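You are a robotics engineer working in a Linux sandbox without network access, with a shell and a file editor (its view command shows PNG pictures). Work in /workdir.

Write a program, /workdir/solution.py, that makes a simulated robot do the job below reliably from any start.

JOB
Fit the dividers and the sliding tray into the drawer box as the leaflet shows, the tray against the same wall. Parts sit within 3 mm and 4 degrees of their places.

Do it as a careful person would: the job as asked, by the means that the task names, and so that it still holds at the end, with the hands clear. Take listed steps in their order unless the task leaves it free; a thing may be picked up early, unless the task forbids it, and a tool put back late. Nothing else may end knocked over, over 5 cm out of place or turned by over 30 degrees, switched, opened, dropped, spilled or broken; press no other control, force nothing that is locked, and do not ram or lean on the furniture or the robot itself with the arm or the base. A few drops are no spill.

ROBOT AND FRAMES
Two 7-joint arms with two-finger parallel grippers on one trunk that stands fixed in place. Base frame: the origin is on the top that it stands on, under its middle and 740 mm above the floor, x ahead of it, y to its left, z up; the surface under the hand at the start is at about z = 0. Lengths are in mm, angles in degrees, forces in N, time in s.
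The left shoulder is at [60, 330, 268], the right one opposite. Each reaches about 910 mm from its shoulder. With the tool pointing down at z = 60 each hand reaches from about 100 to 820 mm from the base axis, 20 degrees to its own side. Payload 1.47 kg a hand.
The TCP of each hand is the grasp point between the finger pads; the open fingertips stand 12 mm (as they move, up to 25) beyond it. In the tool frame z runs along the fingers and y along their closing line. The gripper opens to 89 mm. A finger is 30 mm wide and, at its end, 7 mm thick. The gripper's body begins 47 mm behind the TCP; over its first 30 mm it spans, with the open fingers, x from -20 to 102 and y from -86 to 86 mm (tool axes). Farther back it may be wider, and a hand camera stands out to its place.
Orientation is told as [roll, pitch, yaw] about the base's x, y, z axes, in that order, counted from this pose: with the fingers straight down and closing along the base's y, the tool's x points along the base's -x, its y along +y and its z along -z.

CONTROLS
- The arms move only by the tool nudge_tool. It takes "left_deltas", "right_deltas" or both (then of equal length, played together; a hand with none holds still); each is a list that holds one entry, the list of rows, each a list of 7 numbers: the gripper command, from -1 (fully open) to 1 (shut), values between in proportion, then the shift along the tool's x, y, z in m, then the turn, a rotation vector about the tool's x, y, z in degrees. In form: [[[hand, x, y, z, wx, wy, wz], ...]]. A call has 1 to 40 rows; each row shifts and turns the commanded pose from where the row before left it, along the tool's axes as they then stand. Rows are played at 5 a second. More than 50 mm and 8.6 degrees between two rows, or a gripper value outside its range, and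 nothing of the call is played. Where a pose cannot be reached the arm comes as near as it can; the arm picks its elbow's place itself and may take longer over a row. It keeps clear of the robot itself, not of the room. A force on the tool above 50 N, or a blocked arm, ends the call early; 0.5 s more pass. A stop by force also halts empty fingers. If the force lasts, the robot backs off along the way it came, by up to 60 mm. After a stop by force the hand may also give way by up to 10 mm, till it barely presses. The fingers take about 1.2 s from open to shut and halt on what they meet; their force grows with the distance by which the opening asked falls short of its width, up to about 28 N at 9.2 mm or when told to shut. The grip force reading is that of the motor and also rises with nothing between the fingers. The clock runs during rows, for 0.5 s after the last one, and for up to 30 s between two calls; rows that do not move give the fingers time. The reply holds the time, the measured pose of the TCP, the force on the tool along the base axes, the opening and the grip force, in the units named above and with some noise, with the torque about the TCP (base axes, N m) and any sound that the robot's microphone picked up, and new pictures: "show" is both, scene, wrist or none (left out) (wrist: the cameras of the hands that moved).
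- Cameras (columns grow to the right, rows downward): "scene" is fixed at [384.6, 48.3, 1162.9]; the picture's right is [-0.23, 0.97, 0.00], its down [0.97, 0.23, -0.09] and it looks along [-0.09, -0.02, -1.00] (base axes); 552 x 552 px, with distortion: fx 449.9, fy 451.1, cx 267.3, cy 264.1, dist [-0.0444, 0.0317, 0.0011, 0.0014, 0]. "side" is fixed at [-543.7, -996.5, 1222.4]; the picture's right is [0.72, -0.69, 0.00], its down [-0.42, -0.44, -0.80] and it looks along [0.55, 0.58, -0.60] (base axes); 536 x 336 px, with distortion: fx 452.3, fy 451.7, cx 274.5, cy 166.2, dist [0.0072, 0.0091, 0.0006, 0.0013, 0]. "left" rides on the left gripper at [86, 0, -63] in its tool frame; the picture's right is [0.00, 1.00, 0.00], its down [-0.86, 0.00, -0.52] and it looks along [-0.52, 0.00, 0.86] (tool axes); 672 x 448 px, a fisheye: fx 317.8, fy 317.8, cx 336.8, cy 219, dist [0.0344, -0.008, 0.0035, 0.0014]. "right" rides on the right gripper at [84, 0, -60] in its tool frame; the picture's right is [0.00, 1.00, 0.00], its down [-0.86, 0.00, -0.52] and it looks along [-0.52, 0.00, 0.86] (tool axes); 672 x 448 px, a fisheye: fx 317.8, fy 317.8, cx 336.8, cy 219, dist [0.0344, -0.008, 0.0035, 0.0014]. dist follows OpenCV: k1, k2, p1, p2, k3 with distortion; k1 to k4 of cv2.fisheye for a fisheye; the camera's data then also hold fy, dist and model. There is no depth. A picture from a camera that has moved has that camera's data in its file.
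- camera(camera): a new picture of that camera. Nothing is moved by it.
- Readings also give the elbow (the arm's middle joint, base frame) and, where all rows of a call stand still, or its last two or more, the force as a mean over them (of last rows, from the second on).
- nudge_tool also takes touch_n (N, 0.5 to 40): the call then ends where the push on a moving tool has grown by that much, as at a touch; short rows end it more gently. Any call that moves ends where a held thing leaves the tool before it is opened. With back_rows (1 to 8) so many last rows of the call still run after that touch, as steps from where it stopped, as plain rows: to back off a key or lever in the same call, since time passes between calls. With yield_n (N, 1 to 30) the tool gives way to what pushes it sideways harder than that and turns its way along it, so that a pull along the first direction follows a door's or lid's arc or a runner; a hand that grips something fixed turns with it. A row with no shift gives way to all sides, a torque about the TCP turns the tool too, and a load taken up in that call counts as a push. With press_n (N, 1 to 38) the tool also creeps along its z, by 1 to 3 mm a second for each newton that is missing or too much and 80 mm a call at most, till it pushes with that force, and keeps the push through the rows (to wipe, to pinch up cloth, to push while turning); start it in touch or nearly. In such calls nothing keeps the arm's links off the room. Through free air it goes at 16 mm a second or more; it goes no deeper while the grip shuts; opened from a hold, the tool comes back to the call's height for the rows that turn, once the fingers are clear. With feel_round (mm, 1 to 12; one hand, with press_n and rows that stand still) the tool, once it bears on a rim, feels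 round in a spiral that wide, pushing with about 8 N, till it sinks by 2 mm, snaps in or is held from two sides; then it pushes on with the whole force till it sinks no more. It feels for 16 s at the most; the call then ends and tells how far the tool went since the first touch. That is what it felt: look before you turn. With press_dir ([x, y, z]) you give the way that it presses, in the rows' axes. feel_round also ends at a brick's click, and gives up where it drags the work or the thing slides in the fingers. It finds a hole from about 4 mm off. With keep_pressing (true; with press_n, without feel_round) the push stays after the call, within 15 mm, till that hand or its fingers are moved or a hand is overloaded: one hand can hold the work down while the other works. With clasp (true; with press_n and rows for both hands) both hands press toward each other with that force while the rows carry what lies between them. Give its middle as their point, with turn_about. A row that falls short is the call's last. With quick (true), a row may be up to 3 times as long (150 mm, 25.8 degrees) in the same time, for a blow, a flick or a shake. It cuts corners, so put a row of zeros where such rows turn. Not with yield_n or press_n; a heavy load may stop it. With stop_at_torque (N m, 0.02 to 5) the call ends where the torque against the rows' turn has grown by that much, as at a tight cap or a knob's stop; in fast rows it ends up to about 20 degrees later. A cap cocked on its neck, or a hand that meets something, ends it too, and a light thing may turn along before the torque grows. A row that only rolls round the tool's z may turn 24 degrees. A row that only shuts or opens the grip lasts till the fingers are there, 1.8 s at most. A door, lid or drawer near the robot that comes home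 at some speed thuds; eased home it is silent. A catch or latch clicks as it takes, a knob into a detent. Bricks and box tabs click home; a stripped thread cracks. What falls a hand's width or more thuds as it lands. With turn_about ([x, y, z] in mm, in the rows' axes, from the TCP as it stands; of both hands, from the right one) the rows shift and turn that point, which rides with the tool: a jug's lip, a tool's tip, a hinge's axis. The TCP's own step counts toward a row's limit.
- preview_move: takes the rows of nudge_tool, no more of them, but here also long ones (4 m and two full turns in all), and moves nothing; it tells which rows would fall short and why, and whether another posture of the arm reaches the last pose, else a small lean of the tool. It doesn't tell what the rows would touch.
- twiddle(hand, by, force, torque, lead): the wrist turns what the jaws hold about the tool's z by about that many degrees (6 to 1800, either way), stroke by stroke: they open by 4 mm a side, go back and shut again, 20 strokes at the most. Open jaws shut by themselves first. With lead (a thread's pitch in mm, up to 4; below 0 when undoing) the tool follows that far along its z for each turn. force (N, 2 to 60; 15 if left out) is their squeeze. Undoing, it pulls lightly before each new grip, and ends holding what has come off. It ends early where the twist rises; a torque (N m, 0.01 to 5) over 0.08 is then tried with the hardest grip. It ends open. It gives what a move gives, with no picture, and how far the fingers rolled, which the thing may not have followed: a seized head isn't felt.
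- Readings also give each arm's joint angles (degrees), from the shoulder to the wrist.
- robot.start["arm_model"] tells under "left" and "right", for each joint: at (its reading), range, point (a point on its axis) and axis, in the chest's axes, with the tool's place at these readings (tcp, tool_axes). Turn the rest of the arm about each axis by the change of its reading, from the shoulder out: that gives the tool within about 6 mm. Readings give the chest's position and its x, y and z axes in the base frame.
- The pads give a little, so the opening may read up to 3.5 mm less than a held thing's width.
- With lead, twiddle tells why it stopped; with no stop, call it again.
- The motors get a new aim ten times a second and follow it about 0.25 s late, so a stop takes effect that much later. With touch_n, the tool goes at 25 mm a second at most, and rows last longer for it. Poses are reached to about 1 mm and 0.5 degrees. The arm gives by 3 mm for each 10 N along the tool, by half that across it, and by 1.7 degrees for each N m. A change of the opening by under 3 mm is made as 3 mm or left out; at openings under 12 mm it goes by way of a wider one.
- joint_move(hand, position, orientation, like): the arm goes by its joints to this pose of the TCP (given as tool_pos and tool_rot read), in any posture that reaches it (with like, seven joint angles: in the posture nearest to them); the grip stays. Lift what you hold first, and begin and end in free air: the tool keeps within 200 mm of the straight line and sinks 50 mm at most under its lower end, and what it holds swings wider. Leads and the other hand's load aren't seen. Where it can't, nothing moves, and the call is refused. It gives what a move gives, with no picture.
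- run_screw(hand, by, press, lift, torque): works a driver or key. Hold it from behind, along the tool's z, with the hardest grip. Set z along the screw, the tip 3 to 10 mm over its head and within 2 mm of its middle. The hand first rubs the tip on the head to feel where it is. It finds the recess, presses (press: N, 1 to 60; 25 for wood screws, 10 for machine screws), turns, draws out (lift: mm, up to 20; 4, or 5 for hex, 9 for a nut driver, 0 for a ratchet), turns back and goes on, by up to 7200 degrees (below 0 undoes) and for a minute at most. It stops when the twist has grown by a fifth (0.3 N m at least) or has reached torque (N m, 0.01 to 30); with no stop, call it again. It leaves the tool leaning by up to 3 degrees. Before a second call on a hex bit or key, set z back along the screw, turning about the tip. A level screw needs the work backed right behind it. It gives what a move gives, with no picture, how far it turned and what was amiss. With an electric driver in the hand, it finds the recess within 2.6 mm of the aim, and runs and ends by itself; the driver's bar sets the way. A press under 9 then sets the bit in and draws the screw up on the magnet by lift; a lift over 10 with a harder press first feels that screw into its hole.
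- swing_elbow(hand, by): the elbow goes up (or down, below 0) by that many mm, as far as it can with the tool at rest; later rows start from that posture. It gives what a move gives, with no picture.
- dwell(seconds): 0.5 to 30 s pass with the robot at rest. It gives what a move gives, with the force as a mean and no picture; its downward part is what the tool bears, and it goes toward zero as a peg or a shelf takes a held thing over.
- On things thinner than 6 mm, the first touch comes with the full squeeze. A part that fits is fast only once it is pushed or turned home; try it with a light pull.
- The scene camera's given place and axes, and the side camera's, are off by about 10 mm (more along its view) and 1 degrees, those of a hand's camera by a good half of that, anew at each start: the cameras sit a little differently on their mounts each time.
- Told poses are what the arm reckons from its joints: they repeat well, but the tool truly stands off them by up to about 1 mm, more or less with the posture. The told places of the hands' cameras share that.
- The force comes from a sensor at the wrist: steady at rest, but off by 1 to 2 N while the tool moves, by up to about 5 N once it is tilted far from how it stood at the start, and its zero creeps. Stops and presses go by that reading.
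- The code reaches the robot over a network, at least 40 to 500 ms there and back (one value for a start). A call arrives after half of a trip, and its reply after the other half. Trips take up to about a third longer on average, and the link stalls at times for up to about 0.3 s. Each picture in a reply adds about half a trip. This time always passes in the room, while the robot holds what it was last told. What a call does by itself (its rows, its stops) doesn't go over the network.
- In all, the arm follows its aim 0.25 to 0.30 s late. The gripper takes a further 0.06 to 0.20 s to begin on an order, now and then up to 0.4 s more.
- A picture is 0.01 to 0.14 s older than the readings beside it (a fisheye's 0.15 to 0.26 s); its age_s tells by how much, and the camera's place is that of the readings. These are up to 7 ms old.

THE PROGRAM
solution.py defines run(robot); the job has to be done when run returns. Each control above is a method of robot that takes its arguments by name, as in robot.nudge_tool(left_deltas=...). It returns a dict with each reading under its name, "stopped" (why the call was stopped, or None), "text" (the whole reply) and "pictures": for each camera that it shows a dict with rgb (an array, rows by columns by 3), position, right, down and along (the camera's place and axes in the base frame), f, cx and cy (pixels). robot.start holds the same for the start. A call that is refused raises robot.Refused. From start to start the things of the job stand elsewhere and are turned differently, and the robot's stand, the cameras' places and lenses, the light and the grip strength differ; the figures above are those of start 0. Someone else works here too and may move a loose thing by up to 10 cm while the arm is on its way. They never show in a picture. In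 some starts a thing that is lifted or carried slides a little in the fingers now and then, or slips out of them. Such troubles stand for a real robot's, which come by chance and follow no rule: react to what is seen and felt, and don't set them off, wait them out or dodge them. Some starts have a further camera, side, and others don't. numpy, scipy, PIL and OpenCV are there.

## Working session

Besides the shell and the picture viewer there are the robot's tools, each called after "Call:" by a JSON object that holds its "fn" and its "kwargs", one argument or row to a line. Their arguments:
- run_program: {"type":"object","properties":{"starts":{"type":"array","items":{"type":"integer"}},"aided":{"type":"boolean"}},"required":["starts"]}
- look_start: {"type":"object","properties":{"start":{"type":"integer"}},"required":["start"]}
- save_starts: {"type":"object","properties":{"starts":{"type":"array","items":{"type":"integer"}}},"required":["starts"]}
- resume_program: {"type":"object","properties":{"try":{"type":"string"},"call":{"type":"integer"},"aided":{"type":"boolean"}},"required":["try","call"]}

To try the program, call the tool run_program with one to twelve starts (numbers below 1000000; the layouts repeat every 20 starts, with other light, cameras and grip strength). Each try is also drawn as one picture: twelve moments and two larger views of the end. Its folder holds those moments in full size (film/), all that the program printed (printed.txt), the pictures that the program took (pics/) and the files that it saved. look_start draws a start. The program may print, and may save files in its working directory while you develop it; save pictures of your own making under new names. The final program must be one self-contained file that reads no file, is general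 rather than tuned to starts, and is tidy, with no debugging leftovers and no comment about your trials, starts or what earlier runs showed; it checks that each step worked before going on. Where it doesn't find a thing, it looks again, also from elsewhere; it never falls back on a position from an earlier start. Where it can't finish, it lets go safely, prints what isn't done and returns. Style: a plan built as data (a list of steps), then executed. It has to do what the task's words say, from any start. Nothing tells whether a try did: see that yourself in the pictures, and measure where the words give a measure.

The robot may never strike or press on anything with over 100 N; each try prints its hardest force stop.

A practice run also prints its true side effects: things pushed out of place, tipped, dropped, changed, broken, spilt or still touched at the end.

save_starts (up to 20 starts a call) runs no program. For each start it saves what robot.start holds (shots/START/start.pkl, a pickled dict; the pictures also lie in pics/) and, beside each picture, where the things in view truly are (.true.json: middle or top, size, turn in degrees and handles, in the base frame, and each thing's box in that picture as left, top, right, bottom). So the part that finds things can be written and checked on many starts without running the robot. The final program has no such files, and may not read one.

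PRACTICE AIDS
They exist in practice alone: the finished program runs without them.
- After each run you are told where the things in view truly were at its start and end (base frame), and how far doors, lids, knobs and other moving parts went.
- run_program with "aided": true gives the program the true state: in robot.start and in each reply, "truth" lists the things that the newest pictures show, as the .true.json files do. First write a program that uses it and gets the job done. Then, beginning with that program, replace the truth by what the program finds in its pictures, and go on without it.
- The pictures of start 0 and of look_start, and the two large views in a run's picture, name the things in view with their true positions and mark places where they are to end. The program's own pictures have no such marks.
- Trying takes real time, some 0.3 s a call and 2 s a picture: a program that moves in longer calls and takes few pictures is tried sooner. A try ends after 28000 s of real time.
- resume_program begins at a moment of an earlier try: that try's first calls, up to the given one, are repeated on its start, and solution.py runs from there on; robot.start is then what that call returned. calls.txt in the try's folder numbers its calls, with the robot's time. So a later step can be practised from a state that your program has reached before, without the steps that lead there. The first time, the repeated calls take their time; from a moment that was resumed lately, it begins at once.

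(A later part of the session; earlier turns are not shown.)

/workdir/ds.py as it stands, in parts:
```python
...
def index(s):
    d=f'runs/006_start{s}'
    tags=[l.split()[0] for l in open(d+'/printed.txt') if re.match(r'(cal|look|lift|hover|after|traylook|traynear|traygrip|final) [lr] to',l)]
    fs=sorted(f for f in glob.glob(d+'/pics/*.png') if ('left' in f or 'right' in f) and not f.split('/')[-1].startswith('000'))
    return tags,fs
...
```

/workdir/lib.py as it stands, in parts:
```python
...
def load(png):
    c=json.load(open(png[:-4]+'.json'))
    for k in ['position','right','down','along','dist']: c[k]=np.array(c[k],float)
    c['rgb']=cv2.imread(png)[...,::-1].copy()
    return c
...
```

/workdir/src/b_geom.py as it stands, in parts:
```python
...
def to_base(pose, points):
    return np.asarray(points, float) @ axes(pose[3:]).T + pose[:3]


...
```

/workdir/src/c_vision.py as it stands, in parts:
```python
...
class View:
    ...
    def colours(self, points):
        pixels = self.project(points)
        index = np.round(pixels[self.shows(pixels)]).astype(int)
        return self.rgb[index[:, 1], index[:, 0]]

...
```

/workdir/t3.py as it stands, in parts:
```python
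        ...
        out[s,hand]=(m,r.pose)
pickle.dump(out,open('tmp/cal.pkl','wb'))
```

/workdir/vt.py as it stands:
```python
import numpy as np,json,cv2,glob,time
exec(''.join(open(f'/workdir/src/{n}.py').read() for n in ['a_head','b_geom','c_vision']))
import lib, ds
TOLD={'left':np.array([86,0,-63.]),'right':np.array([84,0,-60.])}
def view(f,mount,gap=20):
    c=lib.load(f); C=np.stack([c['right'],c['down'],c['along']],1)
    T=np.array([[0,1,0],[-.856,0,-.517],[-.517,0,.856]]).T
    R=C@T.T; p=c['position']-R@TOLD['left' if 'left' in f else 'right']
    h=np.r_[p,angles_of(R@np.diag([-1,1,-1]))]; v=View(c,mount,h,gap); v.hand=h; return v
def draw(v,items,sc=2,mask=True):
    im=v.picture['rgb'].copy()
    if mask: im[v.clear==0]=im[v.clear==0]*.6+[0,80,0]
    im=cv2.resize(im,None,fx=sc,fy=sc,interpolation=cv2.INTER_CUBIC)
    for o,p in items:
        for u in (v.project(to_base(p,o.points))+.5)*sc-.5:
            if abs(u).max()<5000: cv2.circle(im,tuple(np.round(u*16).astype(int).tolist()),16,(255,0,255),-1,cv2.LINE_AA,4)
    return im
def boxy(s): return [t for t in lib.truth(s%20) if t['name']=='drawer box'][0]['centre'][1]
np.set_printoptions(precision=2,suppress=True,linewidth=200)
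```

Call:
{"fn": "run_program", "kwargs": {
  "starts": [21,24,26],
  "aided": true
}}

```text
start 21: the program ran to its end; ended at 470 s after 300 calls; force stops 0; side effects: none; picture: runs/007_start21/film.png
truly, at the start (base frame, mm): long divider middle [371.0, 293.0, 35.0], turned 0.0 degrees; long divider middle [371.0, 401.0, 35.0], turned 0.0 degrees; cross divider middle [371.0, 221.0, 35.0], turned 0.0 degrees; cross divider middle [371.0, 257.0, 35.0], turned 0.0 degrees; cross divider middle [371.0, 329.0, 35.0], turned 0.0 degrees; cross divider middle [371.0, 365.0, 35.0], turned 0.0 degrees; sliding tray middle [371.0, -221.0, 30.0], turned -90.0 degrees; tray divider middle [301.0, -314.0, 27.0], turned 0.0 degrees; tray divider middle [441.0, -314.0, 27.0], turned 0.0 degrees; tray divider middle [371.0, -354.0, 27.0], turned 0.0 degrees; drawer box middle [371.0, 24.0, 62.0], turned -90.0 degrees; drawer kit board middle [371.0, 24.0, 13.0], turned -90.0 degrees; carton leaflet middle [676.0, 195.0, 133.0], turned 90.0 degrees
truly, at the end (base frame, mm): long divider middle [376.0, 293.0, 35.0], turned 0.0 degrees; long divider middle [371.0, 401.0, 35.0], turned 0.0 degrees; cross divider middle [372.0, 222.0, 43.0], turned -1.0 degrees; cross divider middle [343.0, 5.0, 43.0], turned -91.0 degrees; cross divider middle [372.0, 329.0, 43.0], turned -1.0 degrees; cross divider middle [371.0, 365.0, 35.0], turned 0.0 degrees; sliding tray middle [371.0, -221.0, 30.0], turned -90.0 degrees; tray divider middle [301.0, -314.0, 27.0], turned 0.0 degrees; tray divider middle [441.0, -314.0, 27.0], turned 0.0 degrees; tray divider middle [371.0, -354.0, 27.0], turned 0.0 degrees; drawer leaflet middle [654.0, -298.0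, 133.0], turned -91.0 degrees
long divider: the box is not where it was
long divider: the long divider would not go in
long divider: the long divider would not go in
long divider: the long divider would not go in
long divider: the long divider would not go in
long divider: the long divider would not go in
long divider: the long divider is no longer where it was
Not done: long divider, cross divider, cross divider, cross divider, cross divider, sliding tray, tray divider, tray divider, tray divider
pressed 0.38
SNAG long divider 0.07 0.48
SNAG long divider -0.28 0.15
SNAG long divider -2.64 -0.73
SNAG long divider -1.53 -0.53
SNAG long divider 0.29 0.17
SNAG long divider -0.04 -0.25
SNAG long divider -0.14 -0.22
SNAG long divider 0.13 -0.80
SNAG long divider 1.15 0.63
SNAG long divider -0.52 -0.19
SNAG long divider -1.25 -1.19
SNAG long divider -0.14 -1.09
SNAG long divider -0.00 0.61
SNAG long divider 0.90 -0.59
SNAG long divider 0.69 -1.27
SNAG long divider -0.14 -1.67
SNAG long divider -0.43 0.13
SNAG long divider -0.14 1.46
SNAG long divider -0.28 0.05
SNAG long divider 0.00 0.06
SNAG long divider -1.11 -0.26
SNAG long divider -0.00 0.56
SNAG long divider -0.58 0.35
SNAG long divider -0.39 1.65
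SNAG long divider -0.28 0.37
clock 470.1

start 24: the program ran to its end; ended at 540 s after 374 calls; force stops 1, the hardest at 51 N; side effects: none; picture: runs/007_start24/film.png
truly, at the start (base frame, mm): long divider middle [371.0, 293.0, 35.0], turned 0.0 degrees; long divider middle [371.0, 401.0, 35.0], turned 0.0 degrees; cross divider middle [371.0, 221.0, 35.0], turned 0.0 degrees; cross divider middle [371.0, 257.0, 35.0], turned 0.0 degrees; cross divider middle [371.0, 329.0, 35.0], turned 0.0 degrees; cross divider middle [371.0, 365.0, 35.0], turned 0.0 degrees; sliding tray middle [371.0, -221.0, 30.0], turned -90.0 degrees; tray divider middle [301.0, -314.0, 27.0], turned 0.0 degrees; tray divider middle [441.0, -314.0, 27.0], turned 0.0 degrees; tray divider middle [371.0, -354.0, 27.0], turned 0.0 degrees; drawer box middle [371.0, 24.0, 62.0], turned -90.0 degrees; drawer kit board middle [371.0, 24.0, 13.0], turned -90.0 degrees; carton leaflet middle [676.0, 195.0, 133.0], turned 90.0 degrees; drawer leaflet middle [645.0, -311.0, 133.0], turned -91.0 degrees
truly, at the end (base frame, mm): long divider middle [373.0, 293.0, 35.0], turned 0.0 degrees; long divider middle [371.0, 401.0, 35.0], turned 0.0 degrees; cross divider middle [340.0, 4.0, 43.0], turned -90.0 degrees; cross divider middle [420.0, 4.0, 43.0], turned -90.0 degrees; cross divider middle [371.0, 329.0, 35.0], turned 0.0 degrees; cross divider middle [371.0, 365.0, 35.0], turned 0.0 degrees; sliding tray middle [371.0, -221.0, 30.0], turned -90.0 degrees; tray divider middle [301.0, -314.0, 27.0], turned 0.0 degrees; tray divider middle [441.0, -314.0, 27.0], turned 0.0 degrees; tray divider middle [371.0, -354.0, 27.0], turned 0.0 degrees; drawer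 leaflet middle [645.0, -311.0, 133.0], turned -91.0 degrees
truly, parts that move: parts carton back top flap turns from 90 (shut) to 0 (open) degrees: 0 at the start, 0 to 0 on the way, 0 at the end; parts carton front top flap turns from 90 (shut) to 0 (open) degrees: 0 at the start, 0 to 0 on the way, 0 at the end; parts carton right top flap turns from 90 (shut) to 0 (open) degrees: -0 at the start, -0 to -0 on the way, -0 at the end
long divider: the left hand was stopped
cross divider: the cross divider would not go in
cross divider: the cross divider would not go in
cross divider: the cross divider would not go in
cross divider: the cross divider would not go in
cross divider: the cross divider would not go in
cross divider: the cross divider would not go in
Not done: cross divider, cross divider, cross divider, cross divider, sliding tray, tray divider, tray divider, tray divider
pressed -0.91
pressed -1.11
SNAG cross divider -0.97 0.03
SNAG cross divider -0.32 0.73
SNAG cross divider -0.13 -0.02
SNAG cross divider -0.00 -0.66
SNAG cross divider -0.96 0.04
SNAG cross divider 0.32 1.21
SNAG cross divider -1.29 0.61
SNAG cross divider 0.32 1.41
SNAG cross divider -0.68 0.61
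SNAG cross divider -0.75 0.81
SNAG cross divider -1.27 2.01
SNAG cross divider -0.51 3.01
SNAG cross divider 0.16 4.21
SNAG cross divider 0.17 0.81
SNAG cross divider 0.16 -0.29
SNAG cross divider -0.17 0.01
SNAG cross divider -0.16 -0.74
SNAG cross divider -0.05 -0.33
SNAG cross divider -0.63 0.37
SNAG cross divider 0.16 1.06
SNAG cross divider 0.00 -0.08
SNAG cross divider -0.81 -0.79
SNAG cross divider -1.07 -0.29
SNAG cross divider -1.45 0.01
SNAG cross divider -0.73 0.81
SNAG cross divider 0.16 2.01
SNAG cross divider -0.32 -0.00
SNAG cross divider -0.48 0.12
SNAG cross divider -0.12 0.86
SNAG cross divider 0.48 -0.04
SNAG cross divider -0.00 -1.63
SNAG cross divider -0.97 0.16
SNAG cross divider -0.92 1.16
SNAG cross divider -0.00 1.76
clock 540.0

start 26: the program ran to its end; ended at 503 s after 272 calls; force stops 0; side effects: none; picture: runs/007_start26/film.png
truly, at the start (base frame, mm): long divider middle [371.0, 293.0, 35.0], turned 0.0 degrees; long divider middle [371.0, 401.0, 35.0], turned 0.0 degrees; cross divider middle [371.0, 221.0, 35.0], turned 0.0 degrees; cross divider middle [371.0, 257.0, 35.0], turned 0.0 degrees; cross divider middle [371.0, 329.0, 35.0], turned 0.0 degrees; cross divider middle [371.0, 365.0, 35.0], turned 0.0 degrees; sliding tray middle [371.0, -221.0, 30.0], turned -90.0 degrees; tray divider middle [301.0, -314.0, 27.0], turned 0.0 degrees; tray divider middle [441.0, -314.0, 27.0], turned 0.0 degrees; tray divider middle [371.0, -354.0, 27.0], turned 0.0 degrees; drawer box middle [371.0, 24.0, 62.0], turned -90.0 degrees; drawer kit board middle [371.0, 24.0, 13.0], turned -90.0 degrees; drawer leaflet middle [652.0, -313.0, 133.0], turned -89.0 degrees
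truly, at the end (base frame, mm): long divider middle [380.0, 293.0, 35.0], turned 0.0 degrees; long divider middle [371.0, 401.0, 35.0], turned 0.0 degrees; cross divider middle [342.0, 5.0, 43.0], turned -90.0 degrees; cross divider middle [421.0, 5.0, 43.0], turned -90.0 degrees; cross divider middle [371.0, 329.0, 35.0], turned 0.0 degrees; cross divider middle [371.0, 365.0, 35.0], turned 0.0 degrees; sliding tray middle [371.0, -221.0, 30.0], turned -90.0 degrees; tray divider middle [301.0, -314.0, 27.0], turned 0.0 degrees; tray divider middle [441.0, -314.0, 27.0], turned 0.0 degrees; tray divider middle [371.0, -354.0, 27.0], turned 0.0 degrees; drawer leaflet middle [652.0, -313.0, 133.0], turned -89.0 degrees
truly, parts that move: parts carton back top flap turns from 90 (shut) to 0 (open) degrees: 0 at the start, 0 to 0 on the way, 0 at the end; parts carton front top flap turns from 90 (shut) to 0 (open) degrees: 0 at the start, 0 to 0 on the way, 0 at the end
cross divider: the cross divider is no longer where it was
cross divider: the cross divider would not go in
cross divider: the cross divider would not go in
cross divider: the cross divider would not go in
cross divider: the cross divider would not go in
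cross divider: the cross divider would not go in
Not done: cross divider, cross divider, cross divider, cross divider, sliding tray, tray divider, tray divider, tray divider
pressed -0.55
pressed -0.45
SNAG cross divider 0.03 -0.35
SNAG cross divider 0.13 -0.15
SNAG cross divider 0.02 -1.15
SNAG cross divider -0.40 0.37
SNAG cross divider 0.06 1.47
SNAG cross divider -0.08 -0.82
SNAG cross divider -0.23 0.17
SNAG cross divider 0.07 -0.01
SNAG cross divider 0.14 -0.07
SNAG cross divider -0.72 -1.08
SNAG cross divider -0.88 -1.08
SNAG cross divider -0.81 -1.28
SNAG cross divider -0.76 -1.18
SNAG cross divider 0.30 -0.88
SNAG cross divider 0.06 -1.26
SNAG cross divider -1.05 0.48
SNAG cross divider 0.16 1.28
SNAG cross divider -0.05 0.37
SNAG cross divider 0.16 -1.68
SNAG cross divider -0.16 -0.69
SNAG cross divider -0.25 0.62
clock 502.8
```

```bash
cd /workdir; ls runs/007_start26; sed -n 1,110p runs/007_start26/log.txt | cut -c1-230
```

```text
calls.txt
film
film.png
log.txt
pics
printed.txt
solution.py
=== step 0 Step(part=Part(name='long divider', length=288.0, width=6.0, height=45.0), host='box', place=(-40.0, 0.0, 90.0))
  . r [ 330. -460.  300.    0.    0.  180.] err [-0.7  0.3 -0.1  0.   0.3 -0.4] f [0.  0.1 0.2] [-0.02  0.    0.  ] gap 88.80 t 5.50  
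  . l [440.   0. 320.   0.   0. 180.] err [0.1 0.2 1.1 0.  0.  0. ] f [0.1 0.1 0. ] [-0.01  0.01 -0.01] gap 88.80 t 11.40 PIC 
box seen [378.25  27.86 105.84  -0.21   0.28  -0.07] 1.00 0.85
  . l [423.18 -32.19 238.     0.     0.   179.93] err [0.42 0.59 0.8  0.   0.   0.07] f [-0.1  0.1  0.2] [-0.02 -0.02  0.  ] gap 88.80 t 15.00 PIC 
sighting [378.58  27.7  105.69  -0.04   0.26  -0.05] 1.00 1.00
  . l [423.32  87.81 238.     0.     0.   179.93] err [-0.42 -0.11  0.8   0.    0.    0.07] f [-0.1  0.3 -0.1] [-0.04 -0.01  0.  ] gap 88.80 t 17.60 PIC 
sighting [378.38  27.9  106.13  -0.03   0.25  -0.1 ] 0.99 1.00
  . l [423.25  27.81 163.     0.     0.   179.93] err [0.15 0.09 0.8  0.   0.   0.07] f [ 0.   0.2 -0.1] [-0.03 -0.01  0.01] gap 88.80 t 19.90 PIC 
sighting [378.93  27.36 105.96   0.03   0.24  -0.01] 1.00 1.00
  . l [378.17 -37.14 163.     0.     0.    89.93] err [ 0.83 -0.16  1.1  -0.2  -0.1   0.17] f [0.2 0.  0.1] [0.01 0.03 0.  ] gap 88.80 t 24.10 PIC 
sighting [384.03  24.82 106.33   0.3    0.12   0.01] 1.00 1.00
  . l [378.17 -37.14 238.     0.     0.    89.93] err [-0.37  0.44  1.1  -0.2   0.    0.27] f [-0.1  0.2 -0.2] [-0.03 -0.02  0.  ] gap 88.80 t 25.90  
  . l [343.17 -37.1  238.     0.     0.    89.93] err [ 0.53 -0.1   1.   -0.2  -0.1   0.17] f [-0.2  0.1 -0.1] [-0.01 -0.03  0.  ] gap 88.80 t 27.40 PIC 
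sighting [384.03  25.1  106.29   0.24   0.11  -0.07] 1.00 0.96
  . l [378.32  92.86 218.     0.     0.   269.93] err [ 0.18 -0.06  0.3  -0.1  -0.1   0.17] f [-0.1 -0.1 -0.3] [ 0.01 -0.03  0.02] gap 88.80 t 33.80 PIC 
sighting [375.97  22.61 106.11  -0.27  -0.08  -0.1 ] 1.00 1.00
calibrated [379.93  23.83 107.95   0.     0.     0.07] 1.00 0.99 [ 4.07  0.92 -2.4   0.27 -0.03 -0.15]
  . l [378.32  92.86 278.     0.     0.   269.93] err [-0.62  0.04  1.    0.   -0.1   0.17] f [-0.5  0.1 -0.1] [-0.01 -0.07 -0.01] gap 88.80 t 35.70  
  . l [439.63 263.9  277.95   0.     0.   180.07] err [-0.43 -0.1   0.55  0.1  -0.2   0.13] f [-0.3  0.1 -0.1] [-0.01 -0.05  0.01] gap 88.80 t 39.30 PIC 
  . l [439.48 383.9  277.95   0.     0.   180.07] err [-0.68  0.3   0.25  0.2  -0.2   0.23] f [-0.3  0.  -0.2] [-0.01 -0.06  0.01] gap 88.80 t 41.30 PIC 
found
    long divider
    [369.22 401.35  60.12   0.     0.     0.  ] 1.00 0.50
    [348.69 220.99  60.37   0.     0.     0.01] 0.91 0.67
    [369.52 293.11  60.27   0.     0.     0.03] 1.00 0.42
    [347.98 365.24  60.18   0.     0.     0.02] 0.85 0.50
    [349.12 329.24  60.13   0.     0.    -0.  ] 0.83 0.50
    [348.75 256.86  60.15   0.     0.     0.09] 0.83 0.50
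    [425.08 365.32  60.09   0.     0.     0.01] 0.76 0.00
    [436.54 221.12  60.5    0.     0.     0.06] 0.74 0.00
  . l [414.69 221.   198.     0.     0.   180.01] err [-0.69 -0.8   0.7  -0.1  -0.1   0.29] f [-0.4  0.   0. ] [-0.01 -0.06 -0.01] gap 14.00 t 43.90  
  . l [414.69 221.   115.37   0.     0.   180.01] err [-0.69 -0.    0.53  0.   -0.1   0.29] f [-0.1  0.2 -0.3] [-0.03 -0.04  0.01] gap 14.00 t 45.70 PIC 
close [349.94 220.89  60.37   0.     0.   180.04] 0.90 1.00 [ 1.25 -0.1   0.    0.    0.    0.03]
  . l [349.94 220.89  92.31   0.     0.   180.04] err [-0.64 -0.29  0.89  0.    0.    0.26] f [-0.2 -0.2 -0.3] [ 0.04 -0.05  0.  ] gap 14.00 t 47.30  
  . l [349.94 220.89  76.42   0.     0.   180.04] err [-0.44 -0.29  0.88  0.   -0.1   0.26] f [-0.3  0.1 -0.4] [-0.01 -0.06  0.01] gap 14.00 t 49.20  
  . l [349.94 220.89  76.42   0.     0.   180.04] err [-0.34 -0.29  0.98  0.   -0.1   0.26] f [-0.3  0.  -0.2] [-0.02 -0.07  0.  ] gap 6.00 t 51.10 PIC 
held [349.94 220.59  60.37   0.     0.   180.16] 1.00 0.00 [ 0.   -0.31  0.    0.    0.    0.12] [ -0.37   0.01 -17.03  -0.     0.1   -0.14]
  . l [349.94 220.89 101.42   0.     0.   180.04] err [-0.64 -0.89  0.48  0.   -0.1   0.26] f [-0.3 -0.1 -0.7] [ 0.01 -0.04  0.01] gap 6.00 t 52.80  
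  . l [349.94 220.89 186.03   0.     0.   180.04] err [-1.14  0.31  0.67  0.   -0.1   0.26] f [ 0.   0.2 -0.9] [-0.02 -0.01  0.  ] gap 6.00 t 54.30  
  . l [339.94  24.12 186.03   0.    -0.1   90.21] err [-0.54 -0.92  0.37  0.    0.2   0.19] f [-0.2  0.  -0.9] [ 0.01 -0.04  0.  ] gap 6.00 t 57.90 PIC 
host box [380.16  24.85 107.95   0.     0.    -0.16] 1.00 0.98 [ 0.23  1.03  0.    0.    0.   -0.23]
  . l [340.72  26.22 181.62   0.    -0.3   89.8 ] err [ 0.38 -0.02  0.38  0.1  -0.1   0.1 ] f [-0.2  0.2 -0.7] [-0.02 -0.04  0.  ] gap 6.00 t 59.50  
  . l [340.11  25.64 181.61  -0.06  -0.1   89.85] err [ 0.19 -0.84  0.09  0.06  0.2   0.05] f [-0.2  0.3 -0.8] [-0.03 -0.04  0.01] gap 6.00 t 60.70  
  . l [340.03  25.96 181.79  -0.06  -0.23  89.9 ] err [ 0.17 -0.96 -0.19  0.06  0.33 -0.  ] f [-0.4 -0.2 -0.9] [ 0.05 -0.06  0.01] gap 6.00 t 62.00  
  . l [340.02  26.16 182.04  -0.06  -0.36  89.96] err [-0.02 -0.56  0.36  0.16 -0.04 -0.06] f [-0.2  0.1 -0.7] [-0.01 -0.04 -0.01] gap 6.00 t 63.20  
offer [ 0.3   0.17  0.41  0.1  -0.3  -0.08] 0.00 0.00
  . l [340.02  26.16  78.63  -0.06  -0.36  89.96] err [ 1.08 -0.56  6.67  0.16  0.16 -0.06] f [-0.6  0.2  0.8] [-0.01 -0.09  0.  ] gap 6.00 t 69.30  stopped in row 27 (left hand): the force on the tool changed by as much as was as
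bottom 3.32
  . l [340.02  26.16  85.3   -0.06  -0.36  89.96] err [ 1.08 -0.56  0.    0.16  0.16 -0.06] f [-0.6  0.2  0. ] [-0.03 -0.11  0.01] gap 14.00 t 71.20  
  . l [340.02  26.16 109.95  -0.06  -0.36  89.96] err [ 0.78  0.14 -0.25  0.16  0.16 -0.06] f [-0.2  0.1 -0.5] [-0.02 -0.02 -0.01] gap 14.00 t 72.40  
  . l [340.02  26.16 109.95  -0.06  -0.36  89.96] err [ 0.78  0.04 -0.35  0.16  0.16 -0.06] f [-0.2  0.  -0.4] [-0.01 -0.03  0.01] gap 0.00 t 74.30  
  . l [340.02  26.16  85.95  -0.06  -0.36  89.96] err [ 2.08 -0.76  3.45  0.16  0.16 -0.06] f [-0.6  0.5  0.5] [-0.02 -0.07  0.  ] gap 0.00 t 76.80  stopped in row 7 (left hand): the force on the tool changed by as much as was ask
pressed -0.55
  . l [340.02  26.16 213.    -0.06  -0.36  89.96] err [ 2.08  0.14  0.    0.06  0.26 -0.06] f [-0.6  0.  -0.5] [ 0.01 -0.11  0.  ] gap 0.00 t 78.40  
  . l [425.27  64.73 212.95   0.     0.   179.84] err [ 2.33 -0.43 -0.25  0.6  -0.2  -0.24] f [-0.5  0.1 -0.1] [-0.02 -0.08  0.01] gap 0.00 t 82.00 PIC 
  . l [425.02 -25.27 212.95   0.     0.   179.84] err [ 1.28 -0.33  0.15  0.6  -0.2  -0.34] f [-0.6 -0.2 -0.3] [ 0.03 -0.1   0.  ] gap 0.00 t 84.00 PIC 
host box [380.11  23.82 107.95   0.     0.    -0.01] 0.99 1.00 [-0.05 -1.03  0.    0.    0.    0.15]
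check long divider [338.3   23.83  65.54   0.     0.    89.71] 0.53 0.17 [-0.    1.81  0.59  0.    0.   -0.29]
=== step 1 Step(part=Part(name='long divider', length=288.0, width=6.0, height=45.0), host='box', place=(40.0, 0.0, 90.0))
  . l [425.02 -25.27 278.     0.     0.   179.84] err [ 2.18  0.17 -0.4   0.4   0.   -0.24] f [-0.6  0.3 -0.2] [-0.06 -0.08  0.  ] gap 0.00 t 85.50  
  . l [440.13 263.82 277.95   0.     0.   179.99] err [ 2.67 -0.02 -1.85  0.4  -0.1  -0.39] f [-0.4  0.2 -0.4] [-0.04 -0.06  0.01] gap 0.00 t 88.30 PIC 
  . l [440.14 383.82 277.95   0.     0.   179.99] err [ 2.56 -0.02 -1.75  0.3   0.    0.01] f [-0.4  0.2  0. ] [-0.04 -0.08  0.  ] gap 0.00 t 90.30 PIC 
found
    long divider
    [370.   292.83  60.7    0.     0.     0.02] 1.00 1.00
    [348.34 365.02  60.41   0.     0.    -0.  ] 1.00 1.00
    [349.73 328.94  60.57   0.     0.    -0.03] 1.00 0.83
    [369.8  400.82  61.05   0.     0.    -0.04] 1.00 0.78
    [348.43 256.7   60.55   0.     0.     0.04] 0.89 0.67
    [423.79 328.91  60.43   0.     0.    -0.01] 0.75 0.50
    [430.33 256.78  60.57   0.     0.     0.06] 0.74 0.00
    [431.14 365.06  60.31   0.     0.     0.01] 0.73 0.00
  . l [414.43 256.74 198.     0.     0.   180.04] err [ 2.57 -1.54 -1.8   0.2  -0.1  -0.04] f [-0.4  0.   0. ] [ 0.   -0.07  0.  ] gap 20.00 t 92.70  
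  . l [414.43 256.74 115.55   0.     0.   180.04] err [ 2.17 -1.54 -1.35  0.3  -0.1  -0.04] f [-0.4  0.1 -0.2] [-0.01 -0.07  0.  ] gap 20.00 t 94.50 PIC 
close [349.6  256.84  60.55   0.     0.   179.93] 1.00 1.00 [ 1.17  0.14  0.    0.    0.   -0.11]
  . l [349.6  256.84  92.49   0.     0.   179.93] err [ 2.1  -1.24 -1.09  0.4   0.    0.07] f [-0.2 -0.1 -0.1] [ 0.01 -0.05  0.01] gap 20.00 t 96.30  
  . l [348.24 257.64  93.2   -0.26   0.   179.88] err [ 2.36 -1.64 -1.7   0.56 -0.1   0.12] f [-0.5  0.1 -0.2] [-0.01 -0.09  0.  ] gap 20.00 t 97.50  
  . l [348.24 257.64  67.19  -0.26   0.   179.88] err [ 2.36 -1.34 -0.99  0.56 -0.1   0.12] f [-0.2  0.1 -0.4] [-0.02 -0.03  0.01] gap 20.00 t 99.70  
  . l [348.24 257.64  67.19  -0.26   0.   179.88] err [ 2.26 -1.44 -1.19  0.16 -0.2   0.12] f [-0.2  0.4  0. ] [-0.05 -0.05  0.01] gap 6.00 t 101.80 PIC 
held [349.6  255.9   60.55   0.     0.   180.02] 1.00 0.00 [ 0.   -0.94  0.    0.    0.    0.09] [ 0.88  0.31 -5.45  0.1   0.2   0.02]
  . l [348.24 257.64  92.19  -0.26   0.   179.88] err [ 2.76 -1.44 -1.19  0.16 -0.3   0.12] f [-0.5  0.2 -0.7] [-0.03 -0.08  0.01] gap 6.00 t 103.50  
  . l [348.24 257.64 174.45  -0.26   0.   179.88] err [ 2.26 -1.04 -1.45  0.16 -0.3   0.12] f [-0.3  0.2 -0.6] [-0.02 -0.04  0.02] gap 6.00 t 105.00  
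  . l [420.41  22.92 174.45  -0.1   -0.2   89.98] err [ 1.99 -1.62 -0.25  0.2   0.5  -0.08] f [-0.2 -0.1 -0.5] [ 0.02 -0.05  0.01] gap 6.00 t 108.70 PIC 
host box [380.23  23.66 107.95   0.     0.     0.06] 0.78 0.93 [ 0.12 -0.16  0.    0.    0.    0.07]
  . l [418.54  24.43 170.65  -0.3   -0.7   90.12] err [ 2.06 -1.53  0.35  0.1   0.3  -0.22] f [ 0.   0.3 -0.5] [-0.03 -0.01  0.  ] gap 6.00 t 110.40  
offer [ 0.09 -0.07  0.6  -0.1  -0.2  -0.15] 0.00 0.00
  . l [418.54  24.43  67.05  -0.3   -0.7   90.12] err [ 2.46 -0.43  6.85  0.1   0.4  -0.22] f [-0.4  0.2  0.6] [ 0.01 -0.09  0.  ] gap 6.00 t 116.40  stopped in row 26 (left hand): the force on the tool changed by as much as was a
bottom 3.50
  . l [418.54  24.43  73.9   -0.3   -0.7   90.12] err [ 2.46 -0.43 -0.1   0.1   0.4  -0.22] f [-0.5  0.1  0. ] [-0.02 -0.11  0.01] gap 14.00 t 118.00  
  . l [418.54  24.43 109.95  -0.3   -0.7   90.12] err [ 1.86  0.17 -0.05  0.1   0.4  -0.22] f [-0.3 -0.1 -0.1] [ 0.   -0.05  0.01] gap 14.00 t 119.50  
  . l [418.54  24.43 109.95  -0.3   -0.7   90.12] err [ 1.96  0.17 -0.15  0.1   0.4  -0.22] f [-0.3  0.  -0.1] [-0.01 -0.06  0.  ] gap 0.00 t 121.30  
  . l [418.54  24.43  85.95  -0.3   -0.7   90.12] err [ 3.76 -0.73  3.55  0.1   0.4  -0.22] f [-0.4  0.4  1. ] [-0.03 -0.04  0.01] gap 0.00 t 123.70  stopped in row 7 (left hand): the force on the tool changed by as much as was as
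pressed -0.45
  . l [418.54  24.43 213.    -0.3   -0.7   90.12] err [ 3.36  0.57  0.3   0.    0.4  -0.22] f [0.  0.3 0.1] [-0.03 -0.01  0.02] gap 0.00 t 125.40  
  . l [425.18  63.71 212.95   0.     0.   180.06] err [ 4.02  0.69 -0.15  0.3   0.   -0.36] f [-0.1  0.3  0.1] [-0.04 -0.02  0.02] gap 0.00 t 129.00 PIC 
  . l [425.28 -26.29 212.95   0.     0.   180.06] err [ 3.72  0.19  0.65  0.3   0.   -0.36] f [-0.1  0.6 -0.1] [-0.09 -0.02  0.01] gap 0.00 t 131.00 PIC 
host box [380.11  23.92 107.95   0.     0.     0.06] 0.99 0.95 [-0.12  0.26  0.    0.    0.   -0.  ]
check long divider [419.2   23.96  64.93   0.     0.    89.7 ] 0.58 0.00 [ 0.    0.91 -0.02  0.    0.   -0.37]
=== step 2 Step(part=Part(name='cross divider', length=248.0, width=6.0, height=45.0), host='box', place=(0.0, -84.0, 0.0))
  . l [425.28 -26.29 278.     0.     0.   180.06] err [ 3.12  0.49  0.6   0.4   0.1  -0.36] f [-0.2  0.4 -0.6] [-0.06 -0.04  0.01] gap 0.00 t 132.40  
  . l [439.85 263.98 277.95   0.     0.   180.06] err [ 4.95  1.12 -2.15  0.3   0.   -0.36] f [-0.2  0.1  0.1] [-0.01 -0.05  0.02] gap 0.00 t 135.20 PIC 
  . l [439.72 383.98 277.95   0.     0.   180.06] err [ 5.58  1.02 -3.25  0.3   0.   -0.36] f [-0.1  0.3  0.1] [-0.04 -0.04  0.01] gap 0.00 t 137.40 PIC 
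found
    cross divider
    [368.49 365.1   60.75   0.     0.     0.02] 1.00 1.00
    [369.34 329.14  60.6    0.     0.     0.01] 1.00 1.00
    [326.89 293.01  60.74   0.     0.     0.02] 0.99 1.00
    [326.57 401.06  60.99   0.     0.    -0.02] 0.97 1.00
    [389.71 400.99  61.03   0.     0.    -0.01] 0.99 0.67
```

```bash
cd /workdir; cat > t7.py <<'E'
from vt import *
import pickle
cal=pickle.load(open('tmp/cal.pkl','rb'))
def ratio(c): c=np.median(c,0); return np.array([c[1]/c[0],c[2]/c[0],c[0]/255])
for (s,hand) in cal:
    m,pose=cal[s,hand]; by=boxy(s); t,f=ds.index(s); F=[x for x in f if hand in x]
    v=view(F[0],m,89)
    rim=ratio(v.colours(to_base(pose,[(x,y,0) for x in range(-100,100,5) for y in(-146,146)])))
    line=lambda y,z,x0=371,h=100:ratio(v.colours(np.array([(x0+x,y,z) for x in range(-h,h,3)])))
    if hand=='left': print(s,rim,'long',line(by+269,57)/rim,line(by+377,57)/rim,'cross',line(by+197,57)/rim,line(by+341,57)/rim,'table',line(by+440,0)/rim,'board',line(by+398,12)/rim)
    else: print(s,rim,'short',line(by-378,42,371,40)/rim,'tray',line(by-293,48,350,80)/rim,'table',line(by-440,0)/rim)
E
python3 t7.py
```

```text
0 [0.89 0.59 0.9 ] long [0.95 1.04 0.9 ] [0.94 1.01 0.77] cross [0.79 0.77 0.86] [0.71 0.64 0.67] table [0.88 0.83 0.85] board [0.78 0.69 0.38]
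0 [0.9  0.62 1.  ] short [0.96 0.99 1.  ] tray [0.79 0.83 0.54] table [0.85 0.73 0.83]
2 [0.9  0.62 0.9 ] long [0.96 1.04 0.91] [0.92 0.95 0.73] cross [0.78 0.72 0.85] [0.73 0.65 0.67] table [0.89 0.83 0.81] board [0.82 0.72 0.43]
2 [0.91 0.65 0.77] short [0.99 1.06 1.06] tray [0.8  0.8  0.55] table [0.88 0.76 0.88]
3 [0.92 0.66 0.89] long [0.92 0.93 0.91] [1.01 1.12 0.98] cross [0.75 0.65 0.83] [0.76 0.7  0.89] table [0.89 0.82 0.9 ] board [1.24 1.88 0.4 ]
3 [0.94 0.72 0.89] short [0.95 0.96 0.98] tray [0.76 0.73 0.54] table [0.86 0.73 0.84]
5 [0.97 0.72 0.95] long [0.95 0.98 0.99] [0.95 1.01 0.93] cross [0.76 0.65 0.88] [0.74 0.64 0.83] table [0.86 0.75 0.83] board [0.78 0.65 0.45]
5 [0.93 0.69 0.99] short [1.   1.06 1.  ] tray [0.79 0.76 0.56] table [0.87 0.74 0.84]
7 [0.89 0.63 0.95] long [0.96 1.01 0.92] [0.93 0.96 0.77] cross [0.75 0.67 0.87] [0.73 0.65 0.68] table [0.87 0.8  0.82] board [0.81 0.7  0.43]
9 [0.93 0.63 0.96] long [0.99 1.11 1.02] [0.98 1.1  0.87] cross [0.78 0.73 0.93] [0.76 0.74 0.78] table [0.88 0.86 0.86] board [0.98 1.12 0.91]
9 [0.9  0.62 0.87] short [1.01 1.12 1.04] tray [0.79 0.81 0.56] table [0.88 0.81 0.87]
10 [0.89 0.59 0.82] long [0.96 1.02 0.98] [1.   1.14 1.01] cross [0.74 0.63 0.75] [0.77 0.74 0.88] table [0.88 0.81 0.86] board [1.18 1.7  0.44]
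10 [0.91 0.62 0.97] short [0.95 0.98 0.98] tray [0.76 0.74 0.52] table [0.86 0.76 0.82]
12 [0.89 0.57 0.78] long [0.98 1.11 0.9 ] [0.96 1.08 0.79] cross [0.75 0.7  0.71] [0.75 0.74 0.71] table [0.89 0.87 0.81] board [1.09 1.49 0.54]
12 [0.91 0.61 0.9 ] short [0.97 1.02 1.04] tray [0.8  0.8  0.52] table [0.87 0.8  0.79]
14 [0.9  0.58 0.98] long [0.99 1.14 0.94] [0.97 1.1  0.78] cross [0.79 0.8  0.89] [0.76 0.75 0.71] table [0.9  0.9  0.89] board [1.02 1.22 0.95]
14 [0.91 0.62 0.98] short [1.02 1.12 1.02] tray [0.81 0.83 0.57] table [0.89 0.81 0.88]
15 [0.9  0.59 0.83] long [0.95 1.03 0.96] [0.92 0.98 0.77] cross [0.77 0.74 0.89] [0.72 0.62 0.72] table [0.87 0.82 0.91] board [0.79 0.7  0.42]
15 [0.92 0.65 0.99] short [0.99 1.02 1.  ] tray [0.79 0.83 0.57] table [0.86 0.76 0.88]
17 [0.98 0.7  1.  ] long [0.87 0.9  0.78] [1.02 1.2  1.  ] cross [0.71 0.67 0.72] [0.77 0.77 0.91] table [0.88 0.86 0.85] board [1.25 1.98 0.41]
17 [0.94 0.7  0.94] short [0.95 0.94 1.01] tray [0.93 1.06 0.37] table [0.86 0.76 0.82]
18 [0.88 0.58 0.86] long [0.98 1.09 0.92] [0.95 1.05 0.75] cross [0.78 0.77 0.87] [0.74 0.72 0.69] table [0.89 0.86 0.88] board [0.99 1.12 0.84]
```

```bash
cd /workdir && cat build.py && cat src/a_head.py src/b_geom.py
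```

```text
import sys,glob
final='final' in sys.argv
out=''
for f in sorted(glob.glob('/workdir/src/[a-y]_*.py'))+([] if final else ['/workdir/src/z_dev.py']):
    out+=''.join(l for l in open(f) if not (final and l.rstrip().endswith('#dev')))
open('/workdir/solution.py','w').write(out.rstrip()+'\n')
compile(out,'solution.py','exec'); print(len(out.split('\n')),'lines')
"""Fit the dividers and the sliding tray into the drawer box, as the leaflet shows.

Lengths are in mm, angles in degrees. A pose is [x, y, z, roll, pitch, yaw] in the base frame: of
a hand's TCP, or of the middle of a thing's top. A part's own x runs along its length; a hand's own
x points away from its camera, its y along the closing line and its z from the fingers to the wrist.
"""
from collections import namedtuple

import cv2
import numpy as np
from scipy.ndimage import gaussian_filter, map_coordinates
from scipy.spatial.transform import Rotation

# ---------------------------------------------------------------- the kit and the plan

BOARD_TOP = 12.0
BOX_DEPTH, BOX_WIDTH, BOX_WALL, BOX_HEIGHT, BOX_FLOOR = 240.0, 280.0, 12.0, 96.0, 8.0
LONG_GROOVES = (-40.0, 40.0)
CROSS_GROOVES = (-84.0, -28.0, 28.0, 84.0)
TRAY_GROOVES = (-58.5, 0.0, 58.5)
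TRAY_SIDE, TRAY_END, TRAY_FLOOR = 8.0, 5.0, 5.0

Part = namedtuple("Part", "name length width height")
LONG = Part("long divider", 288.0, 6.0, 45.0)
CROSS = Part("cross divider", 248.0, 6.0, 45.0)
TRAY = Part("sliding tray", 234.0, 104.0, 36.0)
SHORT = Part("tray divider", 93.0, 6.0, 30.0)

# The leaflet's steps. A place is (x, y, yaw) in the host: the box's x points to its back and its
# y to its left wall, as seen from the drawer front.
Step = namedtuple("Step", "part host place")
PLAN = [
    *[Step(LONG, "box", (x, 0.0, 90.0)) for x in LONG_GROOVES],
    *[Step(CROSS, "box", (0.0, y, 0.0)) for y in CROSS_GROOVES],
    Step(TRAY, "box", (0.0, (BOX_WIDTH - TRAY.width) / 2, 0.0)),
    *[Step(SHORT, "tray", (x, 0.0, 90.0)) for x in TRAY_GROOVES],
]
ATTEMPTS = 6


# ---------------------------------------------------------------- geometry

UP = np.array([0.0, 0.0, 1.0])


def axes(angles):
    return Rotation.from_euler("xyz", angles, degrees=True).as_matrix()


def turn(vector):
    return Rotation.from_rotvec(vector, degrees=True).as_matrix()


def pose_of(x=0.0, y=0.0, z=0.0, roll=0.0, pitch=0.0, yaw=0.0):
    return np.array([x, y, z, roll, pitch, yaw], float)


def to_base(pose, points):
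    return np.asarray(points, float) @ axes(pose[3:]).T + pose[:3]


def to_local(pose, points):
    return (np.asarray(points, float) - pose[:3]) @ axes(pose[3:])


def angles_of(matrix):
    return Rotation.from_matrix(matrix).as_euler("xyz", degrees=True)


def compose(pose, local):
    return np.concatenate([to_base(pose, local[:3]), angles_of(axes(pose[3:]) @ axes(local[3:]))])


def relative(frame, pose):
    return np.concatenate([to_local(frame, pose[:3]), angles_of(axes(frame[3:]).T @ axes(pose[3:]))])


def inverse(pose):
    return relative(pose, pose_of())


def fold(angle, period=360.0):
    return (angle + period / 2) % period - period / 2


def at_height(pose, z):
    return pose + pose_of(z=z - pose[2])


class Outline:
    """Points on a thing's top edges, each with its edge's direction, brighter side and name."""

    def __init__(self, edges, spacing=4.0):
        rows, names = [], []
        for name, a, b, bright in edges:
            a, b, bright = (np.array([*v, 0.0][:3], float) for v in (a, b, bright))
            length = np.linalg.norm(b - a)
            count = max(3, int(length / spacing))
            rows += [(a + (b - a) * (i + 0.5) / count, (b - a) / length, bright) for i in range(count)]
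            names += [name] * count
        self.points, self.along, self.bright = (np.array(column) for column in zip(*rows))
        self.names = np.array(names)


def spans(half, gaps, margin=6.0):
    """The stretches from -half to half that keep clear of the gaps."""
    cuts = [-half] + [gap + side * margin for gap in gaps for side in (-1, 1)] + [half]
    return list(zip(cuts[::2], cuts[1::2]))


def box_outline():
    x, y, edges = BOX_DEPTH / 2, BOX_WIDTH / 2, []
    for s in (1, -1):
        edges += [("end", (s * x, a), (s * x, b), (s, 0)) for a, b in spans(y - 4, CROSS_GROOVES)]
        edges += [("side", (a, s * y), (b, s * y), (0, s)) for a, b in spans(x - 4, LONG_GROOVES)]
        edges += [("side", (4 - x, s * (y + BOX_WALL)), (x + 6, s * (y + BOX_WALL)), (0, -s))]
    return Outline(edges + [("end", (x + BOX_WALL, -y), (x + BOX_WALL, y), (-1, 0))], 5.0)


def tray_outline(outside):
    x, y, edges = TRAY.length / 2, TRAY.width / 2, []
    xi, yi = x - TRAY_END, y - TRAY_SIDE
    for s in (1, -1):
        edges += [("side", (a, s * yi), (b, s * yi), (0, s)) for a, b in spans(xi - 3, TRAY_GROOVES)]
        edges += [("end", (s * xi, 3 - yi), (s * xi, yi - 3), (s, 0))]
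        if outside:
            edges += [("side", (2 - x, s * y), (x - 2, s * y), (0, -s)),
                      ("end", (s * x, 2 - y), (s * x, y - 2), (-s, 0))]
    return Outline(edges)


def divider_outline(part):
    x, y, edges = part.length / 2, part.width / 2, []
    for s in (1, -1):
        edges += [("side", (a, s * y), (b, s * y), (0, -s))
                  for a, b in spans(x - 2, CROSS_GROOVES if part is LONG else ())]
        edges += [("end", (s * x, -y / 2), (s * x, y / 2), (-s, 0))]
    return Outline(edges)


BOX_RIM = box_outline()
TRAY_INSIDE = tray_outline(outside=False)
OUTLINES = {TRAY: tray_outline(outside=True), **{p: divider_outline(p) for p in (LONG, CROSS, SHORT)}}
```

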